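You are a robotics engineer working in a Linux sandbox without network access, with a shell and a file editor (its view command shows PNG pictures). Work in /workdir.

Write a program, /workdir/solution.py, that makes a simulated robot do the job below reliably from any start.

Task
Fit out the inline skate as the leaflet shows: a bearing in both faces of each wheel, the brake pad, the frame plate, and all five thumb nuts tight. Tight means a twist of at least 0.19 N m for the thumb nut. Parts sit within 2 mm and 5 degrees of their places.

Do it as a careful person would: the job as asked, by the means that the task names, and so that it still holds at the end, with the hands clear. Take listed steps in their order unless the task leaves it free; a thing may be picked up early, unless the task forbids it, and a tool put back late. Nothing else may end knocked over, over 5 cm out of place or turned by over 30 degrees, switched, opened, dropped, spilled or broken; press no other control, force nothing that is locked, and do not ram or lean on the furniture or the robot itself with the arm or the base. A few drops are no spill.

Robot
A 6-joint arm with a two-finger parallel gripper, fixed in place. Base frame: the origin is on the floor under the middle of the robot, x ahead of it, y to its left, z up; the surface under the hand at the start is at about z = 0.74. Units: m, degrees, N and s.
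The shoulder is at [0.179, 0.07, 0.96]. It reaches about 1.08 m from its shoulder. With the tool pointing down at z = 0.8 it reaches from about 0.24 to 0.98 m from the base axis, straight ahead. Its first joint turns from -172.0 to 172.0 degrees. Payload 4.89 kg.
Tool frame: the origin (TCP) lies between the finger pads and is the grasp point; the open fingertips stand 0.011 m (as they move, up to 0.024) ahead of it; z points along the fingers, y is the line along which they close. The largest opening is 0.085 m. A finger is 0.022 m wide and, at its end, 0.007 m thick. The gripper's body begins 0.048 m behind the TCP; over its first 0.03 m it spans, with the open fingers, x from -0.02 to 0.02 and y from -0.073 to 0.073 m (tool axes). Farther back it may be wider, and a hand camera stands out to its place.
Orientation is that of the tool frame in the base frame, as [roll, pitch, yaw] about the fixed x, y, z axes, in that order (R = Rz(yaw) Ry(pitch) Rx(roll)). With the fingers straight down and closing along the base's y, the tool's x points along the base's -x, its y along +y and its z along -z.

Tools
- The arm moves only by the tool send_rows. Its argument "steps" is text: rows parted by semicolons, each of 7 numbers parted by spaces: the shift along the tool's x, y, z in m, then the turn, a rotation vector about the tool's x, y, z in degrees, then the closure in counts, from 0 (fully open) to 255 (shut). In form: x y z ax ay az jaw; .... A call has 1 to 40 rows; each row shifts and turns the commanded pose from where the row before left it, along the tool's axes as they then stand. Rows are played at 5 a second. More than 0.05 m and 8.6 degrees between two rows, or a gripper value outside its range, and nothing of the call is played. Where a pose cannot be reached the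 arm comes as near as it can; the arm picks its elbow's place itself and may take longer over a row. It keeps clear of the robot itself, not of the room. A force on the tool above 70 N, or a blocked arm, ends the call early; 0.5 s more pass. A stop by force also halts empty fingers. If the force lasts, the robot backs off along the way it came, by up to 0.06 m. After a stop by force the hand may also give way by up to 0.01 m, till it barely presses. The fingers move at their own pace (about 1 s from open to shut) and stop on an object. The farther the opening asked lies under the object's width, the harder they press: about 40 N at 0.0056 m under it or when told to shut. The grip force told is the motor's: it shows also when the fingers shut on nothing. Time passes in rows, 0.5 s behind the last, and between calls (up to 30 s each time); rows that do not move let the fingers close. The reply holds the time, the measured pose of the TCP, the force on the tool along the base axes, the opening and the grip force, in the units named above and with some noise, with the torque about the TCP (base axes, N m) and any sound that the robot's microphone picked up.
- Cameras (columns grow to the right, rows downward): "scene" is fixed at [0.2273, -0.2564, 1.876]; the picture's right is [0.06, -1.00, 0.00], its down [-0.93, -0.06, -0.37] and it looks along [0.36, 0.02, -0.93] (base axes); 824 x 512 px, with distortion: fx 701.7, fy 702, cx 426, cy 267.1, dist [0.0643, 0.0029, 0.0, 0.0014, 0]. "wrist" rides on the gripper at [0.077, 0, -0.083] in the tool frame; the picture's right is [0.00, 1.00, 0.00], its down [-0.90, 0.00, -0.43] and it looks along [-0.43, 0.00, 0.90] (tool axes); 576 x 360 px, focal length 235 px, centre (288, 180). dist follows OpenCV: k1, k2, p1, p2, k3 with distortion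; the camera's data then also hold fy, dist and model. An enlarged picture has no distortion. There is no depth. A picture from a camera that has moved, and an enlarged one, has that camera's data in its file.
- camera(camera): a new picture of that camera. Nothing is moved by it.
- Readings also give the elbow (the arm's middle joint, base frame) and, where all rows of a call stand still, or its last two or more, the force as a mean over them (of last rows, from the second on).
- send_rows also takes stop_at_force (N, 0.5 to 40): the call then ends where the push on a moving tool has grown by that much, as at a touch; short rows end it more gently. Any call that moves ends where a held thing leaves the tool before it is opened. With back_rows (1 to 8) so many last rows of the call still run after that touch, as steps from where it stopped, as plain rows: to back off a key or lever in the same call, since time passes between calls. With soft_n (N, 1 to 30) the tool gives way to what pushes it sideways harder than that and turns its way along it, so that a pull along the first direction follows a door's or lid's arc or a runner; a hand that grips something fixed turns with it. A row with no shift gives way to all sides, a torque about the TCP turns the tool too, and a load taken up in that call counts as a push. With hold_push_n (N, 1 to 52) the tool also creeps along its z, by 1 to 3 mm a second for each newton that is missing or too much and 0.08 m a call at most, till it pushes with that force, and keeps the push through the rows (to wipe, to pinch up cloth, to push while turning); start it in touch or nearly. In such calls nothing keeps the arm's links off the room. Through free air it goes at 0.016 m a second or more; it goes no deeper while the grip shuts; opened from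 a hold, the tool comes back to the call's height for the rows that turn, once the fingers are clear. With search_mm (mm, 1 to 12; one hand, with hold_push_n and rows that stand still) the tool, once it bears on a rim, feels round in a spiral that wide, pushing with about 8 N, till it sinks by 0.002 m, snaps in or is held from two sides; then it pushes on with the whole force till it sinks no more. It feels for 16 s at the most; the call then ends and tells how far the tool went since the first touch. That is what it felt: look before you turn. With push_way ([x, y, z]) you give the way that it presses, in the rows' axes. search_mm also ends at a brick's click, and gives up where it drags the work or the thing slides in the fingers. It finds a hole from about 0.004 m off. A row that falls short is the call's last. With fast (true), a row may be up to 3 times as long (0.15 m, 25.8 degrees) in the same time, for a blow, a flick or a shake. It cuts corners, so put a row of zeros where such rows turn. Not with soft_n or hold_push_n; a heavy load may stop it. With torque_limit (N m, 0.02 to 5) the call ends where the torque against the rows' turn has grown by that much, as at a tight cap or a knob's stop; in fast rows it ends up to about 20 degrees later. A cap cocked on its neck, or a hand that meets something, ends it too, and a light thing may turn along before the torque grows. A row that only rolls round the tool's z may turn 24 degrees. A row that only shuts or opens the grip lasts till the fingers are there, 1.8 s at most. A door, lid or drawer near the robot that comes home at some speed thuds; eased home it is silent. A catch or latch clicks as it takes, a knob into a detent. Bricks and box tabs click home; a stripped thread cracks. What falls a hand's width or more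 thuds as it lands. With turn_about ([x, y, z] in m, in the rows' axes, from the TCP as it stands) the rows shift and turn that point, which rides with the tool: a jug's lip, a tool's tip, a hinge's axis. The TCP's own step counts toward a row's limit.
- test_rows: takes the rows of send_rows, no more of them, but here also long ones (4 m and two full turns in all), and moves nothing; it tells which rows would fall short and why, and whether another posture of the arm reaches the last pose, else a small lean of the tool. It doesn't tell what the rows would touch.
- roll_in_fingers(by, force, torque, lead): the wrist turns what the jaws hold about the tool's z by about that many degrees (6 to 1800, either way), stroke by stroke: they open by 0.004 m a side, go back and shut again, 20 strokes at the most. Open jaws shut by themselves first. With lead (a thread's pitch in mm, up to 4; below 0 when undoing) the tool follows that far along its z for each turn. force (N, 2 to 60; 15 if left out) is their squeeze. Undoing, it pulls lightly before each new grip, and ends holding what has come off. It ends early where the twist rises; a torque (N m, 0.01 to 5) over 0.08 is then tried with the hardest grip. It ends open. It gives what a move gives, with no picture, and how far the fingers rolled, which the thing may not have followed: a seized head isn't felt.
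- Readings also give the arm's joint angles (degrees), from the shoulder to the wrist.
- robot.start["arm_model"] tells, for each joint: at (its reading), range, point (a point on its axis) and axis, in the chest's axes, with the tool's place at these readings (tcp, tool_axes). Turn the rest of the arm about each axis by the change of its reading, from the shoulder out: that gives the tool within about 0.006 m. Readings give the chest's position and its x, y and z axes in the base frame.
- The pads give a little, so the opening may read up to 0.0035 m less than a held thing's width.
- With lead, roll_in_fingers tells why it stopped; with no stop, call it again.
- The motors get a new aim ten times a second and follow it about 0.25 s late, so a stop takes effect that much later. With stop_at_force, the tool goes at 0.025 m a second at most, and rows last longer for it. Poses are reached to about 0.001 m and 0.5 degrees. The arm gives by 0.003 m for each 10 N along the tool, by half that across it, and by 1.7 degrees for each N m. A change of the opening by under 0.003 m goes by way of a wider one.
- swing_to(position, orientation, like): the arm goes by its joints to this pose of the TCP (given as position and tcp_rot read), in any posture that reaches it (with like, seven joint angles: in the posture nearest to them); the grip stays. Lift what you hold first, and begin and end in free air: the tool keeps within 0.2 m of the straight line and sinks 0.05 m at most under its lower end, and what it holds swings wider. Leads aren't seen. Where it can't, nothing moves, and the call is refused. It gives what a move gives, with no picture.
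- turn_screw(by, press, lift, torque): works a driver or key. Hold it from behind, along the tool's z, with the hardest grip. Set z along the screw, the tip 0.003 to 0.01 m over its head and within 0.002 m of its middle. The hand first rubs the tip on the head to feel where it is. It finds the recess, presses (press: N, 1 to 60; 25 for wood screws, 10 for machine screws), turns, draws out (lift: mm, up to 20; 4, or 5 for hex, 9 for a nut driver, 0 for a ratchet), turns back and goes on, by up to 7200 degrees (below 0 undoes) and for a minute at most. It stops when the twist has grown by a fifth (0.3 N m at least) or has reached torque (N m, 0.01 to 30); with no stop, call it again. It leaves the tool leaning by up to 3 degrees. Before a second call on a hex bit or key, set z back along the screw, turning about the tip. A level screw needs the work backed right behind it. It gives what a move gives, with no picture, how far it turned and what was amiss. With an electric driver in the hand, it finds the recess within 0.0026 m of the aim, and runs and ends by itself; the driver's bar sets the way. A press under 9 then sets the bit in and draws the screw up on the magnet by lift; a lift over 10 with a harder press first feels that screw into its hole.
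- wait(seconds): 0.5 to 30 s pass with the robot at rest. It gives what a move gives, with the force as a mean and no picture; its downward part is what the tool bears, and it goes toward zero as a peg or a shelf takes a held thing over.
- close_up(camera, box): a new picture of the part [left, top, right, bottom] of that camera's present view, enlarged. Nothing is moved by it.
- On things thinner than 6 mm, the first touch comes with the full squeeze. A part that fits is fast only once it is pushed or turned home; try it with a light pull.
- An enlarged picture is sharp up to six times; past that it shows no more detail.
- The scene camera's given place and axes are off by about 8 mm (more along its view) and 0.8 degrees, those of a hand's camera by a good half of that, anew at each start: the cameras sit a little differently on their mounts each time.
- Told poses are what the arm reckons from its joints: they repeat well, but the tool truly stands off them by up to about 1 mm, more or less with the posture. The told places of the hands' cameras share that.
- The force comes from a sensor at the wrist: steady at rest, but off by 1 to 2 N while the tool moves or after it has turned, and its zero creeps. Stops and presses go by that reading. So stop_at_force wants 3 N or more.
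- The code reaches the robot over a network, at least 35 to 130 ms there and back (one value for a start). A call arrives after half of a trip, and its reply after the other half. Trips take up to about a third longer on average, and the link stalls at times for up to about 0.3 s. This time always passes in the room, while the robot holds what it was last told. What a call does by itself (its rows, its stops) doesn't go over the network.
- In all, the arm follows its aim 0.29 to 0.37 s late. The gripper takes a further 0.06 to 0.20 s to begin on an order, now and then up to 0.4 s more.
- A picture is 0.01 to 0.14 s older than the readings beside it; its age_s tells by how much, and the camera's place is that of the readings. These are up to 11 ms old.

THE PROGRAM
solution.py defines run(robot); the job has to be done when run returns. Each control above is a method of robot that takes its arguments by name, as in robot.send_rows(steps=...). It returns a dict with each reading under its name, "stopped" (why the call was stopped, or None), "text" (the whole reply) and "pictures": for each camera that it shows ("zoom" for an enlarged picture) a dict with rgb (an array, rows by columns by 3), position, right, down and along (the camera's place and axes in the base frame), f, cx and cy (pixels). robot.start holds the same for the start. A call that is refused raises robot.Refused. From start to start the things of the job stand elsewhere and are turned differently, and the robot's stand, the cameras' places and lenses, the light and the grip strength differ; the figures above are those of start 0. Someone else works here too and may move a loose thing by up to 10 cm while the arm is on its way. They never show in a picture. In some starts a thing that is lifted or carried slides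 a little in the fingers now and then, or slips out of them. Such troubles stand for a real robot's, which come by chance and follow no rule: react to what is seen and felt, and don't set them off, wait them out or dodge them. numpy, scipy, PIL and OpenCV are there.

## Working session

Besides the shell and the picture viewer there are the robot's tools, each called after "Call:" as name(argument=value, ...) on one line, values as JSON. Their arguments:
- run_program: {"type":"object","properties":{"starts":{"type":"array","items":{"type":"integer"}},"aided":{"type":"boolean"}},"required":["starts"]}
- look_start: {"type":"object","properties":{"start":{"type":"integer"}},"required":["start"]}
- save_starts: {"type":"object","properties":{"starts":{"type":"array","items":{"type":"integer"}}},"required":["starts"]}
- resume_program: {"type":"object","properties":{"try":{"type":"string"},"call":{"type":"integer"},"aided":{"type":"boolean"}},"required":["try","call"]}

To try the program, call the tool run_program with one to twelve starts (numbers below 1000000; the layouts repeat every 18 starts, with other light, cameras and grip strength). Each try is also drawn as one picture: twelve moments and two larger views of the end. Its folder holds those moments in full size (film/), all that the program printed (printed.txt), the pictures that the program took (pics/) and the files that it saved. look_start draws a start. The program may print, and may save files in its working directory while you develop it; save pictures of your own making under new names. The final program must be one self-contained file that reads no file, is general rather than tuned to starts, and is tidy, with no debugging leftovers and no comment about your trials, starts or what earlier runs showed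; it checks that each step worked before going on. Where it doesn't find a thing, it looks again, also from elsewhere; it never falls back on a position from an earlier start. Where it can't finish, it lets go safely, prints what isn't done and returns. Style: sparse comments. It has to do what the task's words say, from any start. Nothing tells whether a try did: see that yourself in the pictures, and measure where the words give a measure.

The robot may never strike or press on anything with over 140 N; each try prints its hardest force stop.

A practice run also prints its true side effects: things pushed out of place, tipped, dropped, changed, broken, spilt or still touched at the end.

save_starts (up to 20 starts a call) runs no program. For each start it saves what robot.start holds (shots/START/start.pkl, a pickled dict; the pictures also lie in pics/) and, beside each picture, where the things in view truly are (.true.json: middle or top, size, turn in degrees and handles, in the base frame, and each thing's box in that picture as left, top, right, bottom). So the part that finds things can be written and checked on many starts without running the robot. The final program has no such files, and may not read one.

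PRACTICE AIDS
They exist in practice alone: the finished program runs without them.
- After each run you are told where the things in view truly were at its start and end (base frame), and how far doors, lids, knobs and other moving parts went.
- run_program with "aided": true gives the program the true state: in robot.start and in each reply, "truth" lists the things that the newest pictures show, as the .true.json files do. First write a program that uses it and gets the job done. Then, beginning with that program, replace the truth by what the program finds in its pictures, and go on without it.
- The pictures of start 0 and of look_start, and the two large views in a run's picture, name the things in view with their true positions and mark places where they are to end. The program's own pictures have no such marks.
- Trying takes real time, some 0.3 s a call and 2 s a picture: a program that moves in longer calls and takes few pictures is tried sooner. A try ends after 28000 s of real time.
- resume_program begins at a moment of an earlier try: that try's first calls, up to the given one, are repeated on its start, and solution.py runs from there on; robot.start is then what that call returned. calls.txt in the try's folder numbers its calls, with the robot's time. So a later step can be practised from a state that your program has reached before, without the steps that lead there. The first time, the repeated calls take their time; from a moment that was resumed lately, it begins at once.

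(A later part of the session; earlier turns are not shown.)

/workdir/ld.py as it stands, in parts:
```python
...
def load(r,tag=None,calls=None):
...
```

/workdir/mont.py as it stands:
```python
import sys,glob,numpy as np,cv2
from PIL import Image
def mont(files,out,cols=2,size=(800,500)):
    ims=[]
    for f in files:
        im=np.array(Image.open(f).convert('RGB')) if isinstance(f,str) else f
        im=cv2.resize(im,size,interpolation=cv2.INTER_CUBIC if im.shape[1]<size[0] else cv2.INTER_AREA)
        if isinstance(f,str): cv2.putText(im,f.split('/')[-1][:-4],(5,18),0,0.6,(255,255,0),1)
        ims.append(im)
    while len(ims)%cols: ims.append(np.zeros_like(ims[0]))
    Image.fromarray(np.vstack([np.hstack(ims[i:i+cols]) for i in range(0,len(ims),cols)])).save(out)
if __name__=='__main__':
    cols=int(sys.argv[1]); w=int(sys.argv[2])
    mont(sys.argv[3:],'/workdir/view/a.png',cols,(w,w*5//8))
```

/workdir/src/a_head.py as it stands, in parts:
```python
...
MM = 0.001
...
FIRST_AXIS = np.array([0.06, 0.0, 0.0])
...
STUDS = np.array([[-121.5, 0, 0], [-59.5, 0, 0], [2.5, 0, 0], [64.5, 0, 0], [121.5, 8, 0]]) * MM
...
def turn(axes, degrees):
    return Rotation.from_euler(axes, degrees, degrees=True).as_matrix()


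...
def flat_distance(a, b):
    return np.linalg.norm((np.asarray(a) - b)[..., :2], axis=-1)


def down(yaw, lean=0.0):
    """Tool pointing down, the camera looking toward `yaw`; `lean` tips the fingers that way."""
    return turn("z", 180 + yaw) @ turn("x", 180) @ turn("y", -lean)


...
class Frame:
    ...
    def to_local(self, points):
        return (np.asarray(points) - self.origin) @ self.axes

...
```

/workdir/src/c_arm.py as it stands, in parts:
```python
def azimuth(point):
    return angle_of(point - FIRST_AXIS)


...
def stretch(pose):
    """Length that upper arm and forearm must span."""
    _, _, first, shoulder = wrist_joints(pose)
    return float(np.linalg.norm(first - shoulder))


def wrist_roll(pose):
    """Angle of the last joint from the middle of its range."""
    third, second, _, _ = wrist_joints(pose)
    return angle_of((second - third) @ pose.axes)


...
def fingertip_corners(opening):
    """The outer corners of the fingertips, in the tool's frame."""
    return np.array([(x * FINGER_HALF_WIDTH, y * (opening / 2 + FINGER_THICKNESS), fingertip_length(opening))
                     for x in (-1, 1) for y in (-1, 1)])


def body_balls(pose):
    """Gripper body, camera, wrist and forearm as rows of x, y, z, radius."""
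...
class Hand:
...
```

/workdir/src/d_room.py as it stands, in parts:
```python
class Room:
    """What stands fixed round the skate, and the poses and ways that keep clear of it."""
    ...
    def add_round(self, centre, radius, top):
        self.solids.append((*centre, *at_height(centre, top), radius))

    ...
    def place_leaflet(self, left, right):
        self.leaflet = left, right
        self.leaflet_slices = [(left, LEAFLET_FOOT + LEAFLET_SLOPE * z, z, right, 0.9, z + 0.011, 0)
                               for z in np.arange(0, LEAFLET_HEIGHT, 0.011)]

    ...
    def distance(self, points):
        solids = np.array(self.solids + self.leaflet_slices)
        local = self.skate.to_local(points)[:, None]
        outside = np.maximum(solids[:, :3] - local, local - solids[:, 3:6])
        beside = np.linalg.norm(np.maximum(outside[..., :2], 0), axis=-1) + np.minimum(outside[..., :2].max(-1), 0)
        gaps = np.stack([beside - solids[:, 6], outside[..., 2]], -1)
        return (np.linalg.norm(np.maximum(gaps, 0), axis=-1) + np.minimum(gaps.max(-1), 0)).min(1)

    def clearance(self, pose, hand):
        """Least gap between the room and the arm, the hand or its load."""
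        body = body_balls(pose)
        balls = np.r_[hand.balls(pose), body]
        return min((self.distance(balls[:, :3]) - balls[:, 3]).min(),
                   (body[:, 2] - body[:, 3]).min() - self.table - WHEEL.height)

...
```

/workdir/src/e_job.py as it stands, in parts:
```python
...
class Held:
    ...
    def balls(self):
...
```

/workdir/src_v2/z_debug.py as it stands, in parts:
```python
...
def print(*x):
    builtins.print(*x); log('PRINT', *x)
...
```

```bash
cd /workdir && sed -n 1,380p src/e_job.py
```

```text
@dataclass
class Held:
    kind: Kind      # None for the frame plate
    grip: Frame     # the part's frame, counted in the tool's
    source: Frame   # where it lay

    @property
    def width(self):
        return self.kind.width if self.kind else PLATE_WIDTH

    def tool_for(self, place):
        return place @ self.grip.inverse()

    def balls(self):
        if self.kind:
            radius = self.kind.height / 2
            centres = (self.width / 2 - radius) * heading(np.arange(0, 360, 45.0)) + radius * UP
        else:
            radius = PLATE_THICKNESS / 2
            centres = np.array([(x * PLATE_LENGTH, PLATE_MIDDLE + y * PLATE_WIDTH, -radius)
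                                for x in np.linspace(-0.49, 0.49, 13) for y in (-0.44, 0.44)])
        return np.c_[self.grip.to_base(centres), np.full(len(centres), radius)]


def grasp_pose(kind, part, yaw, lean, on_peg):
    """Tool pose that grips a round part across its rim."""
    axes = down(yaw, lean)
    outward = -axes[:, 0] * (1 if lean >= 0 else -1)
    middle = part.to_base(kind.middle * UP)
    foot = at_height(middle, part.origin[2] - kind.reach(part.axes[:, 2], -UP))
    if lean:
        slope = np.radians(abs(lean))
        overlap = min(FINGER_HALF_WIDTH * np.cos(slope), 3.5 * MM / np.tan(slope))
        corner = foot + 1.5 * MM * UP - overlap * at_height(outward, 0) / np.cos(slope)
        tips = corner + FINGER_HALF_WIDTH * outward
    elif part.tilt:
        tips = at_height(middle, max(middle[2] - 5 * MM, foot[2] + 1.5 * MM))
    else:
        tips = foot + (kind.tips if on_peg else max(kind.tips, 1.5 * MM)) * UP + kind.offset * outward
    return Frame(tips - fingertip_length(kind.width) * axes[:, 2], axes)


def clutter_round(view, centre, half=0.08):
    points = grid(centre, half, 2 * MM)
    return points[ndimage.binary_opening(warm(view.sample(points)))]


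class Job:
    def __init__(self, robot):
        self.arm = Arm(robot)
        self.room = None
        self.overview = []
        self.loose = {kind: [] for kind in KINDS}
        self.held = None

    # Moving

    def check_grip(self):
        if self.held and not self.arm.holds(self.held.width):
            self.held = None
            raise Slipped("it slipped out of the fingers")

    @property
    def hand(self):
        if self.held:
            return Hand(self.held.width, self.held.balls())
        return Hand(max(self.arm.opening, self.arm.asked_opening))

    def travel(self, goal):
        """Goes to a pose; by feel where the way is tight or has been blocked."""
        arm = self.arm
        for margin in (2 * MM, np.inf):
            route, gap = self.room.route(arm.aim, goal, self.hand)
            if gap < margin:
                #D log("NOTE by feel", gap / MM)
                blocked = any(arm.feel(pose, force=12) for pose in route)
            else:
                blocked = not arm.move(*route, step=0.03 if self.held else 0.045)
            if not blocked and 2.5 * MM < arm.misses(goal) < 0.03:
                arm.move(goal)
            self.check_grip()
            if arm.misses(goal) < 5 * MM:
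                return
            arm.back_off(0.03)
        raise Trouble("the arm is blocked")

    def let_go(self, opening, distance):
        self.arm.grip(opening)
        self.held = None
        self.arm.back_off(distance)

    # Getting to know the bench

    def find_skate(self):
        arm = self.arm
        arm.set_opening(0)
        arm.move(arm.aim.shifted(max(TABLE + 0.41 - arm.aim.origin[2], 0) * UP))
        for radius in (0.58, 0.48):
            for yaw in (-20, -45, 5, 30, -70):
                arm.move(viewpoint(at_height(FIRST_AXIS + radius * heading(yaw), TABLE), yaw, 0.52, lean=-15))
                skate = skate_in(arm.look())
                if skate:
                    return skate
        raise Trouble("the skate was not found")

    def survey(self, height=0.5, rows=(0.0,), count=5):
        """Pictures of the whole table from above."""
        room, views = self.room, []
        self.arm.set_opening(0)
        for y in rows:
            for x in np.linspace(-0.4, 0.4, count):
                self.travel(room.in_clear(viewpoint(room.skate.to_base([x, y, 0]), room.facing, height, lean=-8)))
                views.append(self.arm.look())
        return views

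    def sightings(self, views, kind):
        """Places where the pictures show loose parts of this kind, the most often seen first."""
        groups = []
        for view in views:
            centre = at_height(view.origin, self.room.table + kind.height + PEG_TOP * (kind is BEARING))
            height = view.origin[2] - centre[2]
            for spot in spots(view, kind, centre, 1.1 * height, height / 280):
                if self.room.may_be_loose(view, spot):
                    near = [group for group in groups if flat_distance(group[0], spot) < 0.4 * kind.width + 0.012]
                    near[0].append(spot) if near else groups.append([spot])
        groups.sort(key=lambda group: (-min(len(group), 2), flat_distance(group[0], FIRST_AXIS)))
        return [np.median(group, 0) for group in groups]

    def read_overview(self, leaflet_view):
        for view in (leaflet_view, *self.overview):
            view.set_mount(self.arm.mount)
        self.room.measure_leaflet(leaflet_view)
        self.room.measure_bare_table(self.overview)
        self.loose = {kind: self.sightings(self.overview, kind) for kind in KINDS}
        #D [log("loose", k.name, np.array([self.room.skate.to_local(p)[:2] for p in self.loose[k]]).T / MM) for k in KINDS]; log("bare", len(self.room.bare))

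    def bare_spots(self, near, radius):
        """Places on the table with so much free room round them, the nearest first."""
        points = self.room.bare[self.room.elbow_room > radius]
        for kind in KINDS:
            for place in self.loose[kind]:
                points = points[flat_distance(points, place) > radius + kind.width / 2]
        if not len(points):
            raise Trouble("there is no free place on the table")
        return points[np.argsort(flat_distance(points, near))]

    def touch_table(self):
        arm, room = self.arm, self.room
        arm.set_opening(0)
        for spot in self.bare_spots(room.skate.origin, 0.04)[::15][:4]:
            pose = Frame(spot + fingertip_length(0) * UP, down(room.facing))
            self.travel(pose.shifted(0.045 * UP))
            arm.feel(pose.shifted(6 * MM * UP)) or arm.feel(pose.shifted(-6 * MM * UP), force=5, step=MM)
            rise = arm.pose.origin[2] - pose.origin[2]
            #D log("table", rise / MM)
            arm.back_off(0.045)
            if abs(rise) < 5 * MM:
                room.skate = room.skate.shifted(rise * UP)
                return
        raise Trouble("the table was not felt")

    def calibrate(self):
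        """Finds how the wrist camera sits on its mount, from the rack of bearings."""
        arm, room = self.arm, self.room
        for rise in (0, 0.02, 0.04):
            bearings = self.loose[BEARING]
            if len(bearings) >= 4:
                rack = at_height(np.median(bearings, 0), room.table + PEG_TOP + BEARING.height)
                arm.set_opening(MAX_OPENING)
                views = []
                for yaw, height, slant in ((-90, 0.28, 20), (0, 0.28, 5), (90, 0.28, 20),
                                           (90, 0.14, 25), (0, 0.14, 25), (-90, 0.14, 25)):
                    self.travel(room.in_clear(viewpoint(rack, room.facing + yaw, height + rise, slant)))
                    views.append(arm.look(rack, height / 0.14))
                mount = fit_mount(views, rack[2])
                if mount is not None:
                    arm.mount = mount
                    return
            self.loose[BEARING] = self.sightings(self.survey(0.4), BEARING)
        raise Trouble("the bearings were not found")

    def measure_studs(self):
        """Refines the skate's frame from the collars of the studs, each seen from straight above."""
        arm, room = self.arm, self.room
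        for height in (0.19, 0.22, 0.17):
            seen, shift = {}, np.zeros(3)
            for i, stud in enumerate(STUDS):
                nominal = room.skate.to_base(stud + COLLAR_TOP * UP)
                for _ in range(3):
                    self.travel(viewpoint(nominal + shift, room.facing, height).shifted(-self.camera_error()))
                    view = arm.look(nominal + shift, 4)
                    centre, _ = match_circle(view, nominal + shift, COLLAR_EDGES, 6 * MM if seen else 0.018)
                    circle = fit_circle(view, centre, COLLAR_EDGES)
                    shift = (circle.centre if circle else centre) - nominal
                    #D log("stud", i, circle, shift / MM, flat_distance(nominal + shift, view.origin) / MM)
                    if circle and flat_distance(circle.centre, view.origin) < 4 * MM:
                        seen[i] = circle.centre
                        break
            if len(seen) >= 4:
                skate, misfit = fit_level_frame(STUDS[list(seen)], list(seen.values()), room.table)
                #D log("skate", skate.origin / MM, skate.yaw, misfit / MM)
                if misfit < 0.7 * MM:
                    room.skate = skate
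                    return
        raise Trouble("the studs were not found")

    def camera_error(self):
        return down(self.room.facing) @ CAMERA_AXES @ self.arm.mount[:3]

    def learn_bench(self):
        room = self.room = Room(self.find_skate())
        self.travel(viewpoint(room.skate.to_base([-0.15, -0.1, 0]), room.facing, 0.5, lean=30))
        leaflet_view = self.arm.look()
        room.measure_leaflet(leaflet_view)
        self.overview = self.survey()
        room.skate = skate_in(self.overview[2]) or room.skate
        self.read_overview(leaflet_view)
        self.touch_table()
        self.calibrate()
        for view in self.overview:
            view.set_mount(self.arm.mount)
        skate = skate_in(self.overview[2]) or room.skate
        room.skate = Frame(at_height(skate.origin, room.table), skate.axes)
        self.measure_studs()
        self.read_overview(leaflet_view)

    # Finding and taking round parts

    def measure(self, kind, guess, levels, zoom):
        """The underside of the part whose top is seen at `guess`, if it stands upright on one of `levels`."""
        view = self.arm.look(guess, zoom)
        tops = self.room.table + kind.height + np.array(levels)
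        circle = find_face(view, kind, [view.in_line(guess, z) for z in tops], 8 * MM)
        #D log("   measure", kind.name, circle and (circle.centre / MM, round(circle.scale, 4), round(circle.spread / MM, 3), by_size(view, circle)[2] / MM - self.room.table / MM - kind.height / MM))
        if circle is None:
            return None
        top = tops[abs(tops - by_size(view, circle)[2]).argmin()]
        if abs(top - by_size(view, circle)[2]) > 0.06 * (view.origin[2] - top):
            return None
        return Frame(view.in_line(circle.centre, top) - kind.height * UP, np.eye(3))

    def inspect(self, kind, spot, view):
        """The frame of the part that `view` shows at `spot`, however it lies."""
        arm, room = self.arm, self.room
        guesses = np.array([view.in_line(spot, room.table + z) for z in np.arange(0.005, 0.11, 0.005)])
        steep, views = room.vantage(spot, 0.22, azimuth(spot)), []
        arm.set_opening(MAX_OPENING)
        for way in (-80, 180, 80):
            self.travel(room.in_clear(steep.shifted(0.13 * heading(azimuth(spot) + way))))
            views.append(arm.look(guesses[6], 3))
        part = fit_solid(views, kind, guesses)
        if part and not part.tilt:
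            level = min(LEVELS, key=lambda level: abs(room.table + level - part.origin[2]))
            if abs(room.table + level - part.origin[2]) < 2.5 * MM:
                return Frame(at_height(part.origin, room.table + level), part.axes)
        return part

    def locate(self, kind):
        """Looks closely at the next loose part of this kind; its frame and a picture of its surroundings."""
        arm, room = self.arm, self.room
        for search in (None, {}, dict(height=0.34, rows=(-0.06, 0.13), count=7)):
            if search is not None:
                self.loose[kind] = self.sightings(self.survey(**search), kind)
            for _ in range(len(self.loose[kind]) + 3):
                if not self.loose[kind]:
                    break
                guess = self.loose[kind].pop(0)
                arm.set_opening(kind.width + 0.016)
                self.travel(room.vantage(guess, 0.22, azimuth(guess), 22 if kind is NUT else 6))
                view = arm.look()
                seen = sorted(self.sightings([view], kind), key=lambda spot: flat_distance(spot, guess))
                there = bool(seen) and flat_distance(seen[0], guess) < 0.03
                part = self.measure(kind, seen[0] if there else guess, LEVELS, 4)
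                if part is None and there:
                    part = self.inspect(kind, seen[0], view)
                if part and room.may_be_loose(view, part.to_base(kind.middle * UP)):
                    self.loose[kind] = [p for p in self.loose[kind] if flat_distance(p, part.origin) > 0.7 * kind.width]
                    return part, view
                self.note_strays(kind, [spot for spot in seen if 0.03 < flat_distance(spot, guess) < 0.15])
        raise Trouble(f"no {kind.name} was found")

    def note_strays(self, kind, places):
        """Puts those of the places that are new first in line; True if there were any."""
        known = self.loose[kind]
        strays = [place for place in places if all(flat_distance(place, other) > 0.015 for other in known)]
        #D log("strays", kind.name, [self.room.skate.to_local(p) / MM for p in strays])
        self.loose[kind] = strays + known
        return bool(strays)

    def look_for_stray(self, kind):
        """After a part got away: looks under the hand, then over the whole table."""
        self.arm.set_opening(MAX_OPENING)
        below = at_height(self.arm.pose.origin, self.room.table)
        self.travel(self.room.vantage(below, 0.32, azimuth(below)))
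        if not self.note_strays(kind, self.sightings([self.arm.look()], kind)):
            self.note_strays(kind, self.sightings(self.survey(0.4), kind))

    def clutter_near(self, kind, part, view):
        """What else lies on the table round a part, in plan."""
        middle = part.to_base(kind.middle * UP)
        if middle[2] - self.room.table > kind.width / 2 + 5 * MM or not part.tilt and part.origin[2] - self.room.table > 5 * MM:
            return np.zeros((0, 3))
        z = self.room.table + 8 * MM
        clutter = clutter_round(view, at_height(middle, z), 0.08 if flat_distance(middle, FIRST_AXIS) < 0.95 else 0.15)
        own = [view.in_line(part.to_base(height * UP), z) for height in np.linspace(0, kind.height, 5)]
        return clutter[flat_distance(clutter[:, None], own).min(1) > kind.width / 2 + (7 if part.tilt else 3) * MM]

    def plan_grasp(self, kind, part, clutter, swing):
        """Yaw and lean of the tool. A part that lies wrong is taken so that it can be put down turned."""
        room, far = self.room, azimuth(part.origin)
        upside_down, aslant = part.tilt > 160, 0 < part.tilt <= 160
        across = angle_of(-part.axes[:, 2])

        def pose_of(yaw, lean):
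            return grasp_pose(kind, part, yaw, lean, self.on_peg(part))

        def cost_of(yaw, lean):
            if upside_down:
                return (8 * (lean not in (LEANS[0], LEANS[-1])) + 0.01 * abs(wrap(yaw - far - swing))) * MM
            if aslant:
                return (0.2 * abs(lean) + 0.1 * abs(wrap(2 * (yaw - across))) + 0.02 * abs(wrap(yaw - across))) * MM
            if lean:
                return (6 + 0.15 * abs(lean) + 2 * (lean < 0) + 0.01 * abs(wrap(2 * (yaw - far)))) * MM
            return 0.02 * MM * abs(wrap(yaw - room.facing - kind.yaw - swing))

        if aslant:
            play = 10 if part.tilt > 35 else 45
            yaws = [across + flip + yaw for flip in (0, 180) for yaw in range(-play, play + 1, 5)]
        else:
            yaws = [room.facing + yaw for yaw in range(-180, 180, 5)]
        options = [(yaw, lean) for yaw in yaws for lean in ((0, LEANS[0], LEANS[-1]) if upside_down else (0,))]
        if stretch(pose_of(0, 0)) > EASY_STRETCH:
            options += [(yaw, lean) for yaw in yaws for lean in LEANS
                        if abs(lean) > 5 and abs(wrap(yaw - far + 180 * (lean < 0))) < 45]
        return room.best(options, pose_of, cost_of, Hand(kind.width + 0.016), clutter)

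    def on_peg(self, part):
        return abs(part.origin[2] - self.room.table - PEG_TOP) < MM

    def draw_nearer(self, kind, part, clutter):
        """Sets a corner of the shut fingertips in the part's bore and drags it toward the robot."""
        arm, room, shut = self.arm, self.room, Hand(0)
        middle = part.to_base(kind.middle * UP)
        top = at_height(middle, part.origin[2] + kind.reach(part.axes[:, 2], UP))

        def pose_of(yaw, lean, roll):
            axes = down(azimuth(top) + yaw, lean) @ turn("z", roll)
            corners = fingertip_corners(0) @ axes.T
            return Frame(top - corners[corners[:, 2].argmin()], axes)

        def worth(pull):
            shifts = np.linspace(0.1, 1, 10)[:, None] * pull
            gaps = [room.distance(at_height(middle, room.table + 5 * MM) + shifts).min() - kind.width / 2,
                    flat_distance((middle + shifts)[:, None], clutter).min(initial=1) - kind.width / 2,
                    min(room.clearance(pose.shifted(shift), shut) for shift in shifts)]
            return min(*gaps, 0.01) - 0.08 * flat_distance(middle + pull, FIRST_AXIS)

        options = [(yaw, lean, roll) for yaw in range(-40, 41, 5) for lean in range(20, 61, 5)
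                   for roll in (-150, -120, -60, -30, 30, 60, 120, 150)]
        pose = pose_of(*room.best(options, pose_of, lambda yaw, lean, roll: 0.05 * MM * lean, shut, enough=0.015))
        pull = max((-length * heading(azimuth(top) + yaw) for length in (0.05, 0.09, 0.13) for yaw in range(-70, 71, 10)),
                   key=worth)
        #D log("drag", kind.name, room.skate.to_local(middle) / MM, pull @ room.skate.axes / MM, (worth(pull) + 0.08 * flat_distance(middle + pull, FIRST_AXIS)) / MM)
        arm.grip(0)
        self.travel(within_reach(pose.shifted(0.025 * UP - 0.015 * pose.axes[:, 2])))
        if not arm.feel(pose.shifted(8 * MM * UP)) and arm.feel(pose.shifted(-0.012 * UP), force=4, step=1.5 * MM):
            arm.wipe(arm.aim.shifted(pull), 4)
            top = top + pull
        arm.move(within_reach(arm.aim.shifted(0.025 * UP - 0.015 * pose.axes[:, 2])), step=0.01)
        self.loose[kind].insert(0, top)

    def pick(self, kind):
        arm, before = self.arm, None
        for swing in (0, 0, 0, 60, -60, 90, 0):
            part, view = self.locate(kind)
            clutter = self.clutter_near(kind, part, view)
            try:
                yaw, lean = self.plan_grasp(kind, part, clutter, swing)
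            except OutOfReach:
                self.draw_nearer(kind, part, clutter)
```

```bash
cd /workdir && sed -n 381,760p src/e_job.py; cat src/z_debug.py; cat lg.sh sm.sh sh.py
```

```text
                continue
            pose, hover = grasp_pose(kind, part, yaw, lean, self.on_peg(part)), max(kind.height + 0.026, 0.04)
            arm.set_opening(kind.width + 0.016)
            self.travel(within_reach(pose.shifted(-hover * pose.axes[:, 2])))
            seen = part
            if not part.tilt:
                seen = self.measure(kind, part.to_base(kind.height * UP), [part.origin[2] - self.room.table], 3)
                #D log("   at hover", kind.name, part.origin / MM, seen and (seen.origin - part.origin) / MM)
                if seen is None and before and flat_distance(before.origin, part.origin) < 3 * MM:
                    seen = part
                seen = seen and Frame(seen.origin, turn("z", yaw))
            if seen and flat_distance(seen.origin, part.origin) < 6 * MM:
                if self.grasp(kind, seen, grasp_pose(kind, seen, yaw, lean, self.on_peg(seen)), hover):
                    return
            before = part
            self.loose[kind].insert(0, at_height(part.origin, part.origin[2] + kind.height))
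        raise Trouble(f"the {kind.name} could not be gripped")

    def grasp(self, kind, part, pose, hover):
        """Goes in from `hover` before the pose, grips and lifts; False if the part isn't caught."""
        arm = self.arm
        arm.move(within_reach(pose.shifted(-(hover - 0.012) * pose.axes[:, 2])))
        arm.feel(pose)
        if arm.misses(pose) < 4 * MM:
            arm.grip(kind.squeeze)
            if arm.holds(kind.width):
                self.held = Held(kind, Frame(arm.pose.origin, pose.axes).inverse() @ part, part)
                self.held.grip.origin[1] = 0
                #D log("   held", self.held.grip.origin / MM, "tilt %.0f" % part.tilt)
                arm.move(within_reach(arm.aim.shifted(0.025 * UP)), step=0.008)
                self.check_grip()
                return True
        #D log("NOTE not caught", arm.misses(pose) / MM, arm.opening)
        self.let_go(kind.width + 0.016, hover)
        return False

    def set_down(self):
        """Puts the held round part on a free place, as upright as it can, first in line to be taken again."""
        arm, held, room, kind = self.arm, self.held, self.room, self.held.kind
        lean = max(LEANS, key=lambda lean: down(0, lean)[2] @ held.grip.axes[:, 2])

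        def pose_of(spot, yaw):
            axes = down(yaw, lean)
            part = Frame(np.zeros(3), axes) @ held.grip
            lowest = min(part.origin[2] - kind.reach(part.axes[:, 2], -UP), (fingertip_corners(kind.width) @ axes[2]).min())
            return Frame(at_height(spot, room.table) - at_height(part.to_base(kind.middle * UP), lowest), axes)

        def cost_of(spot, yaw):
            swing = abs(wrist_roll(pose_of(spot, yaw)) - wrist_roll(arm.pose))
            return 0.03 * flat_distance(spot, arm.pose.origin) + 0.01 * MM * swing

        free = self.bare_spots(arm.pose.origin, kind.width / 2 + 0.035)
        for _ in range(4):
            options = [(spot, yaw) for spot in (*free[:120:6], *free[120::25]) for yaw in range(0, 360, 30)]
            spot, yaw = room.best(options, pose_of, cost_of, Hand(kind.width + 0.012), enough=0.02)
            pose = pose_of(spot, yaw)
            self.travel(within_reach(pose.shifted(0.035 * UP)))
            arm.feel(pose.shifted(8 * MM * UP), force=5) or arm.feel(pose.shifted(-0.012 * UP), force=5, step=1.5 * MM)
            self.check_grip()
            #D log("   set down", spot / MM, "lean", lean, (arm.pose.origin - pose.origin) / MM)
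            free = free[flat_distance(free, spot) > 0.06]
            if arm.pose.origin[2] < pose.origin[2] + 9 * MM or not len(free):
                break
        self.let_go(kind.width + 0.012, 0.05)
        self.loose[kind].insert(0, at_height(spot, room.table + kind.height))

    # Fitting round parts

    def check_hold(self):
        """Measures where the held round part sits in the fingers; False if it needs a new grip."""
        arm, held = self.arm, self.held
        kind = held.kind
        top = (arm.pose @ held.grip).to_base(kind.height * UP)
        view = arm.look(top, 2.6)
        guesses = [view.in_line(top, top[2] + z * MM) for z in (-5, 0, 5)]
        circle = find_face(view, kind, guesses, 7 * MM, oval=True)
        #D log("   in hand", kind.name, circle and ((view.in_line(circle.centre, top[2]) - top) @ arm.pose.axes / MM, (by_size(view, circle) - top) @ arm.pose.axes / MM, round(circle.squash, 3), round(circle.spread / MM, 3)))
        if circle is None:
            return False
        slide = view.in_line(circle.centre, top[2]) - top
        if np.linalg.norm(slide) > 2 * MM or abs(by_size(view, circle)[2] - top[2]) > 4 * MM or abs(circle.squash) > 0.06:
            return False
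        held.grip = held.grip.shifted(slide @ arm.pose.axes)
        return True

    def slide_on(self, seat):
        """Brings the held part down over its stud and lets it go; False if it is still held."""
        arm, held, room, kind = self.arm, self.held, self.room, seat.kind
        stud, axes = room.skate.to_base(STUDS[seat.stud]), turn("z", room.facing + kind.yaw)

        def pose_at(height, x=0, y=0):
            return held.tool_for(Frame(stud + height * UP + axes @ [x * MM, y * MM, 0], axes))

        if pose_at(0).tilt < 177:
            return False
        self.travel(pose_at(STUD_TIP + 0.012))
        overhang = held.grip.origin[2] - fingertip_length(kind.width)
        lowest = max(seat.top - kind.height + 3 * MM, seat.floor + 1.5 * MM - overhang)
        for x, y in ((0, 0), (0, 0), (0, 1), (0, -1), (1, 0), (-1, 0)):
            if not self.check_hold():
                return False
            arm.settle_at(pose_at(STUD_TIP + 3 * MM, x, y))
            if not arm.feel(pose_at(STUD_TIP - 7 * MM, x, y), force=5, step=1.5 * MM):
                arm.feel(pose_at(lowest, x, y), force=5, step=3 * MM)
            depth = STUD_TIP - room.skate.to_local((arm.pose @ held.grip).origin)[2]
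            #D log("   on stud", seat.name, x, y, "depth %.1f" % (depth / MM), room.skate.to_local((arm.pose @ held.grip).origin - stud + room.skate.origin) / MM)
            if depth > 2 * MM:
                self.let_go(kind.release, 0 if kind is NUT else depth + 0.012)
                return True
            arm.move(pose_at(STUD_TIP + 8 * MM), step=0.005)
            self.check_grip()
        return False

    def feel_top(self, local, top, opening, force, swing=0):
        """Presses with the fingertips at a place on the skate; how far above `top` they stop."""
        arm, room = self.arm, self.room
        pose = Frame(room.skate.to_base(local) + (top + fingertip_length(opening)) * UP, down(room.facing + swing))
        above = pose.shifted((max(STUD_TIP - top, 0.012) + 0.012) * UP)
        arm.set_opening(opening)
        if flat_distance(arm.pose.origin, above.origin) > 0.07:
            self.travel(above)
        arm.move(above)
        if abs(arm.opening - opening) > 2 * MM:
            arm.grip(opening)
        if not arm.feel(pose.shifted(4 * MM * UP), force=force):
            arm.feel(pose.shifted(-5 * MM * UP), force=force, step=1.5 * MM)
        rise = arm.pose.origin[2] - pose.origin[2]
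        #D log("   feel top", local / MM, "rise %.1f" % (rise / MM))
        arm.move(above, step=0.015)
        return rise

    def press_home(self, seat):
        """Presses the part down; False if it is not on its stud."""
        arm, room = self.arm, self.room
        for force, swing in ((6, 0), (12, 60), (20, -60), (25, 0)):
            rise = self.feel_top(STUDS[seat.stud], seat.top, seat.kind.astride, force, swing)
            if rise < 1.6 * MM:
                break
        else:
            raise Trouble(f"{seat.name} does not go home")
        if seat.top > seat.floor:
            return rise > -2.5 * MM
        place = room.skate.to_base(STUDS[seat.stud] + seat.top * UP)
        for height in (0.17, 0.21):
            self.travel(viewpoint(place, room.facing, height).shifted(-self.camera_error()))
            view = arm.look(place, 4)
            circle = find_circle(view, [place], seat.kind.edges, MM)
            #D log("   seen home", circle and ((by_size(view, circle) - place) / MM, circle.spread / MM))
            if circle and abs(circle.scale - 1) < 0.04:
                return True
        return False

    def screw_down(self, seat):
        """Runs the nut on this stud down till it is tight; False if there is none."""
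        arm, room = self.arm, self.room
        rise = self.feel_top(STUDS[seat.stud], seat.top, 0, 5)
        if rise < 3 * MM:
            return False
        for _ in range(3):
            tips = seat.top + rise - NUT.height + 3.5 * MM
            pose = Frame(room.skate.to_base(STUDS[seat.stud] + (tips + fingertip_length(0)) * UP), down(room.facing))
            arm.grip(NUT.release + 4 * MM)
            arm.settle_at(pose.shifted(0.016 * UP))
            tight, there = False, True
            if not arm.feel(pose):
                for _ in range(4):
                    tight, there = arm.roll(1800), arm.opening > NUT.width
                    if tight or not there or arm.pose.origin[2] < pose.origin[2] - rise - 2 * MM:
                        break
            arm.back_off(0.03)
            if not there:
                return False
            rise = self.feel_top(STUDS[seat.stud], seat.top, 0, 5)
            if tight and rise < 1.6 * MM:
                return True
        raise Trouble(f"{seat.name} does not run down tight")

    def fit(self, seat):
        #D log("=====", seat.name, STATE["calls"], self.arm.reply["time_s"])
        finish = self.screw_down if seat.kind is NUT else self.press_home
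        for _ in range(12):
            try:
                self.pick(seat.kind)
                if not self.slide_on(seat):
                    self.set_down()
                    continue
                if seat.kind is NUT:
                    self.arm.back_off(0.025)
            except Slipped:
                #D log("SLIPPED")
                self.arm.back_off(0.03)
                if flat_distance(self.room.skate.to_local(self.arm.pose.origin), STUDS[seat.stud]) > 0.015:
                    self.look_for_stray(seat.kind)
                    continue
            if finish(seat):
                self.room.add_round(STUDS[seat.stud], seat.kind.width / 2, seat.top)
                return
            self.look_for_stray(seat.kind)
        raise Trouble(f"{seat.name} does not go on")

    # The frame plate

    def loose_plates(self, view, z):
        return [plate for plate in plates_in(view, z)
                if self.room.on_table(plate.origin) and flat_distance(plate.origin, self.room.skate.origin) > 0.04]

    def locate_plate(self, guess):
        arm, room = self.arm, self.room
        z = room.table + REST_TOP + PLATE_THICKNESS
        for height in (None, 0.5, 0.42):
            views = self.overview if height is None else self.survey(height)
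            bars = [bar.origin for view in views for bar in red_bars(view, z)
                    if room.on_table(bar.origin) and flat_distance(bar.origin, room.skate.origin) > 0.07]
            arm.set_opening(PLATE_WIDTH + 0.02)
            for middle in ([guess] if guess is not None and height is None else []) + bars[:1]:
                for _ in range(2):
                    self.travel(room.vantage(middle, 0.42, azimuth(middle)))
                    view = arm.look()
                    plates = self.loose_plates(view, z)
                    #D log("plates", plates, truth_near("plate", middle))
                    if plates:
                        return plates[0], view
                    middle = middle - 0.07 * heading(azimuth(middle))
        raise Trouble("the frame plate was not found")

    def pick_plate(self, guess):
        arm, room = self.arm, self.room
        opening = PLATE_WIDTH + 0.018

        def pose_of(along, flip, lean):
            axes = down(plate.yaw + flip, lean)
            tips = plate.to_base([along, PLATE_MIDDLE, -PLATE_THICKNESS - 3 * MM])
            tips[2] = max(tips[2], room.table + 1.5 * MM + FINGER_HALF_WIDTH * abs(np.sin(np.radians(lean))))
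            return Frame(tips - fingertip_length(PLATE_WIDTH) * axes[:, 2], axes)

        def cost_of(along, flip, lean):
            return 0.2 * abs(along - 8 * MM) + (flip / 30 + 0.5 * abs(lean)) * MM

        for _ in range(4):
            plate, view = self.locate_plate(guess)
            guess = plate.origin
            clutter = clutter_round(view, plate.origin - 6 * MM * UP)
            clutter = clutter[abs(plate.to_local(clutter)[:, 1] - PLATE_MIDDLE) > PLATE_WIDTH / 2 + 5 * MM]
            options = [(along * MM, flip, lean) for along in range(-16, 25, 4) for flip in (0, 180)
                       for lean in range(-21, 22, 3)]
            choice = room.best(options, pose_of, cost_of, Hand(opening), clutter, enough=6 * MM)
            pose = pose_of(*choice)
            arm.set_opening(opening)
            self.travel(within_reach(pose.shifted(-0.045 * pose.axes[:, 2])))
            seen = fit_plate(arm.look(plate.origin - 5 * MM * plate.axes[:, 0], 1.4), plate)
            if seen is None:
                continue
            rest = min((0, REST_TOP), key=lambda level: abs(room.table + level + PLATE_THICKNESS - seen.origin[2]))
            if abs(room.table + rest + PLATE_THICKNESS - seen.origin[2]) < 3 * MM and abs(seen.axes[2, 0]) < 0.03:
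                seen = Frame(at_height(seen.origin, room.table + rest + PLATE_THICKNESS), turn("z", seen.yaw))
            plate, pose = seen, None
            pose = pose_of(*choice)
            arm.move(within_reach(pose.shifted(-0.03 * pose.axes[:, 2])))
            arm.feel(pose)
            if arm.misses(pose) < 4 * MM:
                arm.grip(0)
                if arm.holds(PLATE_WIDTH):
                    self.held = Held(None, arm.pose.inverse() @ plate, plate)
                    #D log("   held plate", self.held.grip.origin / MM, Rotation.from_matrix(self.held.grip.axes).as_euler("xyz", degrees=True))
                    arm.move(within_reach(arm.aim.shifted(0.035 * UP)), step=0.008)
                    self.check_grip()
                    return
            self.let_go(opening, 0.045)
        raise Trouble("the frame plate could not be gripped")

    def check_plate_hold(self):
        """Measures where the plate sits in the fingers; False if it needs a new grip."""
        arm, held = self.arm, self.held
        expected = arm.pose @ held.grip
        seen = fit_plate(arm.look(expected.origin + 0.02 * arm.pose.axes[:, 0], 1.15), expected)
        if seen is None:
            return False
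        held.grip = arm.pose.inverse() @ seen
        tips = held.grip.to_local([0, 0, fingertip_length(PLATE_WIDTH)])
        #D log("   plate in hand", held.grip.origin / MM, Rotation.from_matrix(held.grip.axes).as_euler("xyz", degrees=True), tips / MM, truth_near("plate", seen.origin))
        return tips[2] > -PLATE_THICKNESS - 5 * MM

    def lay_plate(self):
        """Hangs the plate on the studs' tips, its far edge raised so that the finger clears the sole."""
        arm, held, room = self.arm, self.held, self.room

        def pose_at(height, roll, x=0, y=0):
            underside = room.skate @ Frame(np.array([x * MM, y * MM, height]), turn("x", roll))
            return held.tool_for(underside.shifted(PLATE_THICKNESS * underside.axes[:, 2]))

        self.travel(pose_at(0.13, 0))
        if not self.check_plate_hold():
            return False
        arm.move(pose_at(0.115, PLATE_ROLL), pose_at(STUD_TIP + 0.012, PLATE_ROLL), step=0.01)
        for x, y in ((0, 0), (0, 1.2), (0, -1.2), (1.3, 0), (-1.3, 0)):
            self.check_grip()
            if not self.check_plate_hold():
                return False
            arm.settle_at(pose_at(STUD_TIP + 4 * MM, PLATE_ROLL, x, y))
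            arm.feel(pose_at(STUD_TIP - 6 * MM, PLATE_ROLL, x, y), force=5, step=MM)
            underside = room.skate.to_local((arm.pose @ held.grip).to_base(-PLATE_THICKNESS * UP))
            #D log("   plate on studs", x, y, underside / MM, truth_near("plate", arm.pose.origin))
            if underside[2] < STUD_TIP - 0.5 * MM:
                self.let_go(PLATE_WIDTH + 6 * MM, 0.04)
                return True
            arm.move(pose_at(STUD_TIP + 0.01, PLATE_ROLL), step=0.005)
        return False

    def put_plate_back(self):
        pose = self.held.tool_for(self.held.source)
        self.travel(within_reach(pose.shifted(0.04 * UP)))
        self.arm.feel(pose.shifted(-4 * MM * UP), step=2 * MM)
        self.let_go(PLATE_WIDTH + 0.016, 0.05)

    def press_plate(self):
        """Presses along the row of holes till the plate lies on the wheels all along."""
        for force in (8, 15, 25):
            rises = [self.feel_top(np.array([x, 2 * MM, 0]), PLATE_TOP, 0, force) for x in (-0.0285, -0.0905, 0.093)]
            if min(rises) < -3 * MM:
                return False
            if max(rises) < 1.6 * MM:
                return True
        return False

    def fit_frame_plate(self):
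        #D log("===== plate", STATE["calls"], self.arm.reply["time_s"])
        guess = None
        for _ in range(5):
            try:
                self.pick_plate(guess)
                guess = self.held.source.origin
                if not self.lay_plate():
                    self.put_plate_back()
                    continue
            except Slipped:
                #D log("SLIPPED")
                self.arm.back_off(0.04)
                guess = at_height(self.arm.pose.origin, self.room.table)
                continue
            if self.press_plate():
                self.room.add_plate()
                return
        raise Trouble("the frame plate does not go on")

    # The whole job

    def withdraw(self):
        """Puts down what is held and leaves the hand well above the table."""
        arm = self.arm
        try:
            if self.held:
                self.set_down() if self.held.kind else self.put_plate_back()
        except Trouble:
            arm.feel(arm.aim.shifted(-0.2 * UP), step=2 * MM)
            self.let_go(arm.opening + 0.01, 0.05)
        if self.room:
            self.travel(Frame(self.room.skate.to_base([0, -0.08, 0.28]), down(self.room.facing)))


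def run(robot):
    job = Job(robot)
    steps = [(seat.name, job.fit, [seat]) for seat in UNDER_PLATE]
    steps += [("frame plate", job.fit_frame_plate, [])]
    steps += [(seat.name, job.fit, [seat]) for seat in OVER_PLATE]
    undone = [name for name, _, _ in steps]
    try:
        job.learn_bench()
        for name, step, arguments in steps:
            step(*arguments)
            undone.remove(name)
    except (Trouble, robot.Refused) as trouble:
        print(f"Stopped: {trouble}.")
    job.withdraw()
    print("Not done: " + ", ".join(undone) + "." if undone else "The skate is fitted out.")


import pickle, builtins, sys, traceback, time
T0 = time.time()
np.set_printoptions(precision=2, suppress=True, linewidth=220)
_log = open('log.txt', 'w')
SHOTS = []
STATE = {}
def log(*x):
    builtins.print(*[round(v, 3) if isinstance(v, float) else v for v in x], file=_log); _log.flush()
def print(*x):
    builtins.print(*x); log('PRINT', *x)
def extra(reply):
    skip = ('time_s','position','tcp_rot','wrist_force','moment','opening','gripper_force','joint angles','elbow','chest position','chest axes',"joints allow a turn about the tool's z of", 'mean force', 'truth')
    return [l.replace("the commanded pose now lies on the row's line, as far along as the tool got", '').replace('the force on the tool changed by as much as was asked', 'force')[:170] for l in reply['text'].split('\n') if l.split(':')[0] not in skip and l.strip()]
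def caller():
    return '/'.join(f.name for f in traceback.extract_stack()[::-1] if f.filename == caller.__code__.co_filename and f.name not in ('trace', 'caller', 'play', 'look', '_look', 'run', 'move', 'feel', 'arrive', '_run'))[:46]
def trace(arm, rows, limits):
    r = arm.reply
    log('      ', STATE['calls'], r['time_s'], 'w%d' % (time.time() - T0), caller(), len(rows), limits or '', np.array(r['position']) * 1000, 'yaw %.0f' % wrap(arm.pose.yaw + 180), 'lag %.1f' % (arm.misses(arm.aim) * 1000), 'F', r['wrist_force'], 'op', r['opening'], r['gripper_force'], extra(r) or '')
_plain_look = Arm.look
def _look(self, target=None, zoom=1.0):
    v = _plain_look(self, target, zoom)
    SHOTS.append(dict(tag=caller(), call=STATE['calls'], p=self.pose.origin, R=self.pose.axes, target=target, mount=self.mount, opening=self.opening, told=v.told.origin))
    return v
Arm.look = _look
def truth_near(name, place):
    T = [t for t in STATE.get('truth', []) if name in t['name'] and 'board' not in t['name']]
    if not T: return ''
    t = min(T, key=lambda t: flat_distance(t['centre'], place))
    return t['centre'], t['yaw'], t.get('tilt'), t['foot_top_z']
class Counting:
    def __init__(s, robot): s.r = robot; s.start = robot.start; s.Refused = robot.Refused; STATE['calls'] = 0
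    def __getattr__(s, name):
        def call(**k):
            reply = getattr(s.r, name)(**k); STATE['calls'] += 1
            if 'truth' in reply: STATE['truth'] = reply['truth']
            return reply
        return call
_run = run
def run(robot):
    try: _run(Counting(robot))
    except Exception: log(traceback.format_exc()); raise
    finally: pickle.dump(SHOTS, open('shots.pkl', 'wb'))
#!/bin/bash
# lg.sh RUN [from-regex] : condensed log
sed -E 's/np\.float64\(([-0-9.e]*[0-9])\)/\1/g; s/([0-9]\.[0-9]{3})[0-9]+/\1/g; s/array\(//g; s/\]\)/]/g; s/  +/ /g' runs/$1/log.txt
#!/bin/bash
# sm.sh RUN : notable events
./lg.sh $1 | awk '
/^=====/ {cur=$0; shown=0; next}
function show(s){ if(!shown){print cur; shown=1}; print substr(s,1,210) }
/SLIPPED|strays|None|set down|PRINT|Traceback|Error|left the tool|passed its limit|blocked|turn over|drag|NOTE/ {show($0); next}
/^(table|mount|skate|loose|bare|leaflet)/ {if ($1!="loose" && $1!="leaflet") print substr($0,1,150); next}
/ best / { for(i=1;i<=NF;i++) if($i=="clear" && $(i+1)<8) show($0); next}
/on stud / { for(i=1;i<=NF;i++) if($i=="depth" && ($(i+1)<2.8 || $(i-1)!=0 || $(i-2)!=0)) show($0); next}
/plate on studs/ {show($0); next}
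/feel top/ { r=$NF; if((r>1.0 && r<6.5) || r<-0.8 || r>9) show($0); next}
'
# sh.py COLS WIDTH RUN TAGREGEX [first last]
from ld import *
a=sys.argv
V=[v for r in a[3].split(',') for v in load(r,a[4],(int(a[5]),int(a[6])) if len(a)>5 else None)]
print(len(V)); show(V,int(a[1]),int(a[2]))
```

```bash
cd /workdir && cat > t24.py <<'EOF'
from ld import *
room=Room(Frame(np.array([594.8,-254.32,740.12])*MM,turn('z',-135.008))); room.place_leaflet(-0.351,0.076)
for i in range(3): room.add_round(STUDS[i],.029,.069)
top=np.array([1.111,-.18,.7401+.022]); print(room.skate.to_local(top)/MM, azimuth(top), room.skate.to_local(FIRST_AXIS)/MM, flat_distance(top,FIRST_AXIS))
def pose_of(yaw, lean, roll):
    axes = down(azimuth(top) + yaw, lean) @ turn("z", roll)
    corners = fingertip_corners(0) @ axes.T
    return Frame(top - corners[corners[:, 2].argmin()], axes)
res=[]
for yaw in range(-40,41,5):
  for lean in range(10,71,5):
    for roll in range(-165,166,15):
        p=pose_of(yaw,lean,roll)
        if stretch(p)>0.83: continue
        body=body_balls(p); balls=np.r_[Hand(0).balls(p),body]
        g=room.distance(balls[:,:3])-balls[:,3]
        res.append((room.clearance(p,Hand(0))/MM,yaw,lean,roll,stretch(p),wrist_roll(p),g.argmin()-10,*room.skate.to_local(balls[g.argmin(),:3])/MM,((body[:,2]-body[:,3]).min()-room.table)/MM))
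res=np.array(res); 
for lim in (0.804,0.814,0.83):
    r=res[res[:,4]<lim]; r=r[np.argsort(-r[:,0])]; print(lim); print(r[:10])
EOF
python3 t24.py; ls runs | tail -8; ls shots | head -30
```

```text
[-417.6   312.4    21.98] -9.718499595262656 [ 198.41 -557.96 -740.12] 1.0663024899155022
0.804
[[ -20.24   -5.     50.    150.      0.8  -148.44    7.   -346.67  229.74   85.94   45.14]
 [ -20.82   -5.     50.    -30.      0.8    31.56    6.   -316.86  222.33   54.18   34.18]
 [ -20.86    0.     50.   -150.      0.8   155.47    1.   -338.77  279.5    65.14   45.14]
 [ -20.86    0.     50.     30.      0.8   -24.53    0.   -338.77  279.5    65.14   34.18]
 [ -20.95   -5.     50.    -60.      0.8    61.28    6.   -305.89  249.99   76.05   29.16]
 [ -20.95    0.     50.    -60.      0.8    65.24    6.   -300.87  259.96   76.05   29.16]
 [ -21.03    0.     50.    -30.      0.8    35.52    2.   -367.46  242.52  111.15   34.18]
 [ -21.22  -10.     50.   -105.      0.8   102.97    6.   -307.48  285.36  122.22   23.6 ]
 [ -21.5    -5.     50.     45.      0.8   -43.34    0.   -342.63  263.96   56.5    36.5 ]
 [ -21.5    -5.     50.   -135.      0.8   136.66    1.   -342.63  263.96   56.5    36.5 ]]
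0.814
[[ -10.27  -15.     50.    150.      0.81 -156.35    1.   -360.73  292.56  105.74   45.14]
 [ -10.27  -15.     50.    -30.      0.81   23.65    0.   -360.73  292.56  105.74   34.18]
 [ -11.45  -15.     50.    135.      0.81 -141.49    7.   -359.18  223.69   90.34   36.5 ]
 [ -12.9   -15.     50.     90.      0.81  -96.87    7.   -361.11  237.46  106.53   20.22]
 [ -13.71  -15.     50.    120.      0.81 -126.63    7.   -358.01  228.71   95.47   29.16]
 [ -14.09  -15.     50.    -45.      0.81   38.51    6.   -324.12  218.59   63.93   36.5 ]
 [ -14.59  -25.     55.     75.      0.81  -87.96   12.   -161.33   14.31  120.97   15.64]
 [ -14.71  -10.     50.    150.      0.81 -152.38    7.   -354.14  223.87   85.94   45.14]
 [ -14.89  -10.     50.    -30.      0.81   27.62    6.   -325.09  213.89   54.18   34.18]
 [ -15.03  -15.     50.    105.      0.81 -111.76    7.   -358.67  233.41  101.     23.6 ]]
0.83
[[   5.38  -25.     45.    135.      0.83 -150.77    7.   -376.6   221.14   99.1    43.31]
 [   2.    -25.     50.    120.      0.82 -134.82   12.   -172.97   21.43  142.07   29.16]
 [   1.6   -25.     50.    105.      0.82 -119.96    7.   -373.28  224.38  101.     23.6 ]
 [   1.29  -25.     50.    135.      0.82 -149.67   12.   -170.42   22.12  142.78   36.5 ]
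 [   1.2   -30.     55.    -45.      0.83   27.63   12.   -186.     14.27  124.5    29.43]
 [   1.2   -30.     55.    135.      0.83 -152.37   12.   -186.     14.27  124.5    29.43]
 [   0.15  -30.     60.    135.      0.83 -150.5    12.   -188.52    9.    104.19   22.15]
 [  -0.43  -30.     55.    120.      0.83 -137.5    12.   -188.65   13.83  123.75   21.57]
 [  -0.87  -30.     50.     45.      0.83  -63.74    0.   -370.13  236.81   56.5    36.5 ]
 [  -1.4   -25.     45.    -45.      0.83   29.23    6.   -342.57  207.83   74.27   43.31]]
016_start4
016_start8
017_start14
018_start14
019_start18
019_start19
019_start25
019_start35
0
1
10
11
12
13
14
15
16
17
2
3
4
5
6
7
8
9
```

```bash
cd /workdir && ls runs/019_start35 runs/019_start35/film shots/17 shots/17/pics; cat shots/17/pics/*scene*.true.json | python3 -c "
import json,sys
d=json.load(sys.stdin)
T=d if isinstance(d,list) else d.get('things',d)
for t in T: print(t)" | cut -c1-260
```

```text
runs/019_start35:
calls.txt
film
film.png
log.txt
pics
printed.txt
shots.pkl
solution.py

runs/019_start35/film:
00_0s.png
01_35s.png
02_59s.png
03_89s.png
04_114s.png
05_144s.png
06_176s.png
07_221s.png
08_274s.png
09_342s.png
10_406s.png
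11_506s.png

shots/17:
pics
start.pkl

shots/17/pics:
000_scene.json
000_scene.png
000_scene.true.json
000_wrist.json
000_wrist.png
000_wrist.true.json
{'name': 'ball bearing', 'centre': [0.785, -0.04, 0.76], 'size': [0.022, 0.021, 0.007], 'yaw': -136.0, 'tilt': 0, 'foot_top_z': [0.757, 0.764], 'box': [370, 357, 383, 369]}
{'name': 'ball bearing', 'centre': [0.744, -0.079, 0.76], 'size': [0.022, 0.021, 0.007], 'yaw': -136.0, 'tilt': 0, 'foot_top_z': [0.757, 0.764], 'box': [395, 341, 407, 352]}
{'name': 'ball bearing', 'centre': [0.824, -0.08, 0.76], 'size': [0.022, 0.021, 0.007], 'yaw': -136.0, 'tilt': 0, 'foot_top_z': [0.757, 0.764], 'box': [351, 339, 363, 351]}
{'name': 'ball bearing', 'centre': [0.783, -0.119, 0.76], 'size': [0.022, 0.021, 0.007], 'yaw': -136.0, 'tilt': 0, 'foot_top_z': [0.757, 0.764], 'box': [375, 324, 387, 335]}
{'name': 'ball bearing', 'centre': [0.863, -0.12, 0.76], 'size': [0.022, 0.021, 0.007], 'yaw': -136.0, 'tilt': 0, 'foot_top_z': [0.757, 0.764], 'box': [332, 322, 344, 333]}
{'name': 'ball bearing', 'centre': [0.822, -0.159, 0.76], 'size': [0.022, 0.021, 0.007], 'yaw': -136.0, 'tilt': 0, 'foot_top_z': [0.757, 0.764], 'box': [357, 308, 368, 319]}
{'name': 'ball bearing', 'centre': [0.902, -0.161, 0.76], 'size': [0.022, 0.021, 0.007], 'yaw': -136.0, 'tilt': 0, 'foot_top_z': [0.757, 0.764], 'box': [315, 307, 327, 318]}
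{'name': 'ball bearing', 'centre': [0.862, -0.2, 0.76], 'size': [0.022, 0.021, 0.007], 'yaw': -136.0, 'tilt': 0, 'foot_top_z': [0.757, 0.764], 'box': [339, 294, 351, 303]}
{'name': 'skate wheel', 'centre': [0.617, -0.08, 0.751], 'size': [0.058, 0.058, 0.022], 'yaw': 136.0, 'tilt': 0, 'foot_top_z': [0.74, 0.762], 'box': [456, 339, 488, 366]}
{'name': 'skate wheel', 'centre': [0.862, 0.143, 0.751], 'size': [0.058, 0.058, 0.022], 'yaw': 41.0, 'tilt': 0, 'foot_top_z': [0.74, 0.762], 'box': [292, 444, 332, 483]}
{'name': 'skate wheel', 'centre': [0.959, -0.002, 0.751], 'size': [0.058, 0.058, 0.022], 'yaw': 175.0, 'tilt': 0, 'foot_top_z': [0.74, 0.762], 'box': [252, 367, 289, 398]}
{'name': 'skate wheel', 'centre': [1.111, -0.18, 0.751], 'size': [0.058, 0.058, 0.022], 'yaw': -178.0, 'tilt': 0, 'foot_top_z': [0.74, 0.762], 'box': [199, 294, 231, 318]}
{'name': 'brake pad', 'centre': [0.47, -0.673, 0.751], 'size': [0.038, 0.036, 0.022], 'yaw': -133.0, 'tilt': 0, 'foot_top_z': [0.74, 0.762], 'box': [512, 175, 527, 189]}
{'name': 'outer frame plate', 'centre': [0.517, -0.552, 0.755], 'size': [0.272, 0.05, 0.006], 'yaw': -54.0, 'tilt': 0, 'foot_top_z': [0.752, 0.758], 'box': [464, 178, 553, 238]}
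{'name': 'thumb nut', 'centre': [0.382, -0.349, 0.747], 'size': [0.025, 0.025, 0.014], 'yaw': 6.0, 'tilt': 0, 'foot_top_z': [0.74, 0.754], 'box': [569, 256, 583, 267]}
{'name': 'thumb nut', 'centre': [0.513, -0.431, 0.747], 'size': [0.025, 0.025, 0.014], 'yaw': -34.0, 'tilt': 0, 'foot_top_z': [0.74, 0.754], 'box': [506, 232, 517, 242]}
```

```bash
cd /workdir && ./lg.sh 019_start35 | grep -n -A60 '===== wheel 4' | cut -c1-230
```

```text
298:===== wheel 4 262 479.4
299- best [-20 42 0] worth 16.0 clear 47.9 stretch 0.775 roll -14
300- 263 483.4 w402 travel/locate/pick/fit 15 [1020. -135.5 949.7] yaw -30 lag 0.8 F [0.1, 2.4, 0.6] op 0.074 0.1 
301- measure wheel ([1099.75, -175.72, 774.12], 0.951, 0.017, 1.378)
302- best [185.22 -48. ] worth -77.3 clear -46.4 stretch 0.810 roll -161
303- 266 492.9 w409 travel/pick/fit 49 [970.1 -90. 890.5] yaw -175 lag 164.9 F [-1.1, -4.7, -4.8] op 0.074 0.1 
304- 267 494.7 w410 travel/pick/fit 49 [1063.7 -174.9 873.2] yaw -169 lag 88.4 F [-1.4, -1.6, -2.8] op 0.079 0.1 ['stops so far: 1, the hardest at 104 N', 'stopped in row 7: the force on the tool passed its limit at 104 N (the rea
305- 268 496.7 w411 travel/pick/fit 4 [1063.1 -175.4 880.4] yaw -170 lag 10.9 F [-4.7, -3.2, -1.5] op 0.074 0.9 ['stops so far: 1, the hardest at 104 N']
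306- 269 497.9 w412 travel/pick/fit 5 [1062.2 -175.2 866.6] yaw -167 lag 84.4 F [-2.7, -0.1, -1.9] op 0.077 0.1 ['stops so far: 2, the hardest at 106 N', 'stopped in row 3: the force on the tool passed its limit at 106 N (the read
307- 270 499.4 w413 travel/pick/fit 4 [1062.4 -174.1 872.2] yaw -168 lag 9.0 F [-5.2, -2.7, -0.9] op 0.074 1.3 ['stops so far: 2, the hardest at 106 N']
308- 271 501.0 w414 travel/pick/fit 6 [1061.4 -171.2 860.5] yaw -167 lag 79.5 F [-1.1, 1.6, -0.3] op 0.076 0.0 ['stops so far: 3, the hardest at 106 N', 'stopped in row 4: the force on the tool passed its limit at 93 N (the readin
309- 272 502.6 w415 travel/pick/fit 4 [1061. -169.3 865.8] yaw -168 lag 8.9 F [-4.5, -3.5, -2.8] op 0.074 1.0 ['stops so far: 3, the hardest at 106 N']
310-PRINT Stopped: the arm is blocked.
311- 273 505.7 w417 withdraw 12 [817.9 73.5 990.8] yaw -168 lag 1.3 F [-1.2, -4.7, -4.6] op 0.074 0.0 ['stops so far: 3, the hardest at 106 N']
312-PRINT Not done: wheel 4, upper bearing 1, upper bearing 2, upper bearing 3, upper bearing 4, brake pad, frame plate, thumb nut 1, thumb nut 2, thumb nut 3, thumb nut 4, thumb nut 5.
```

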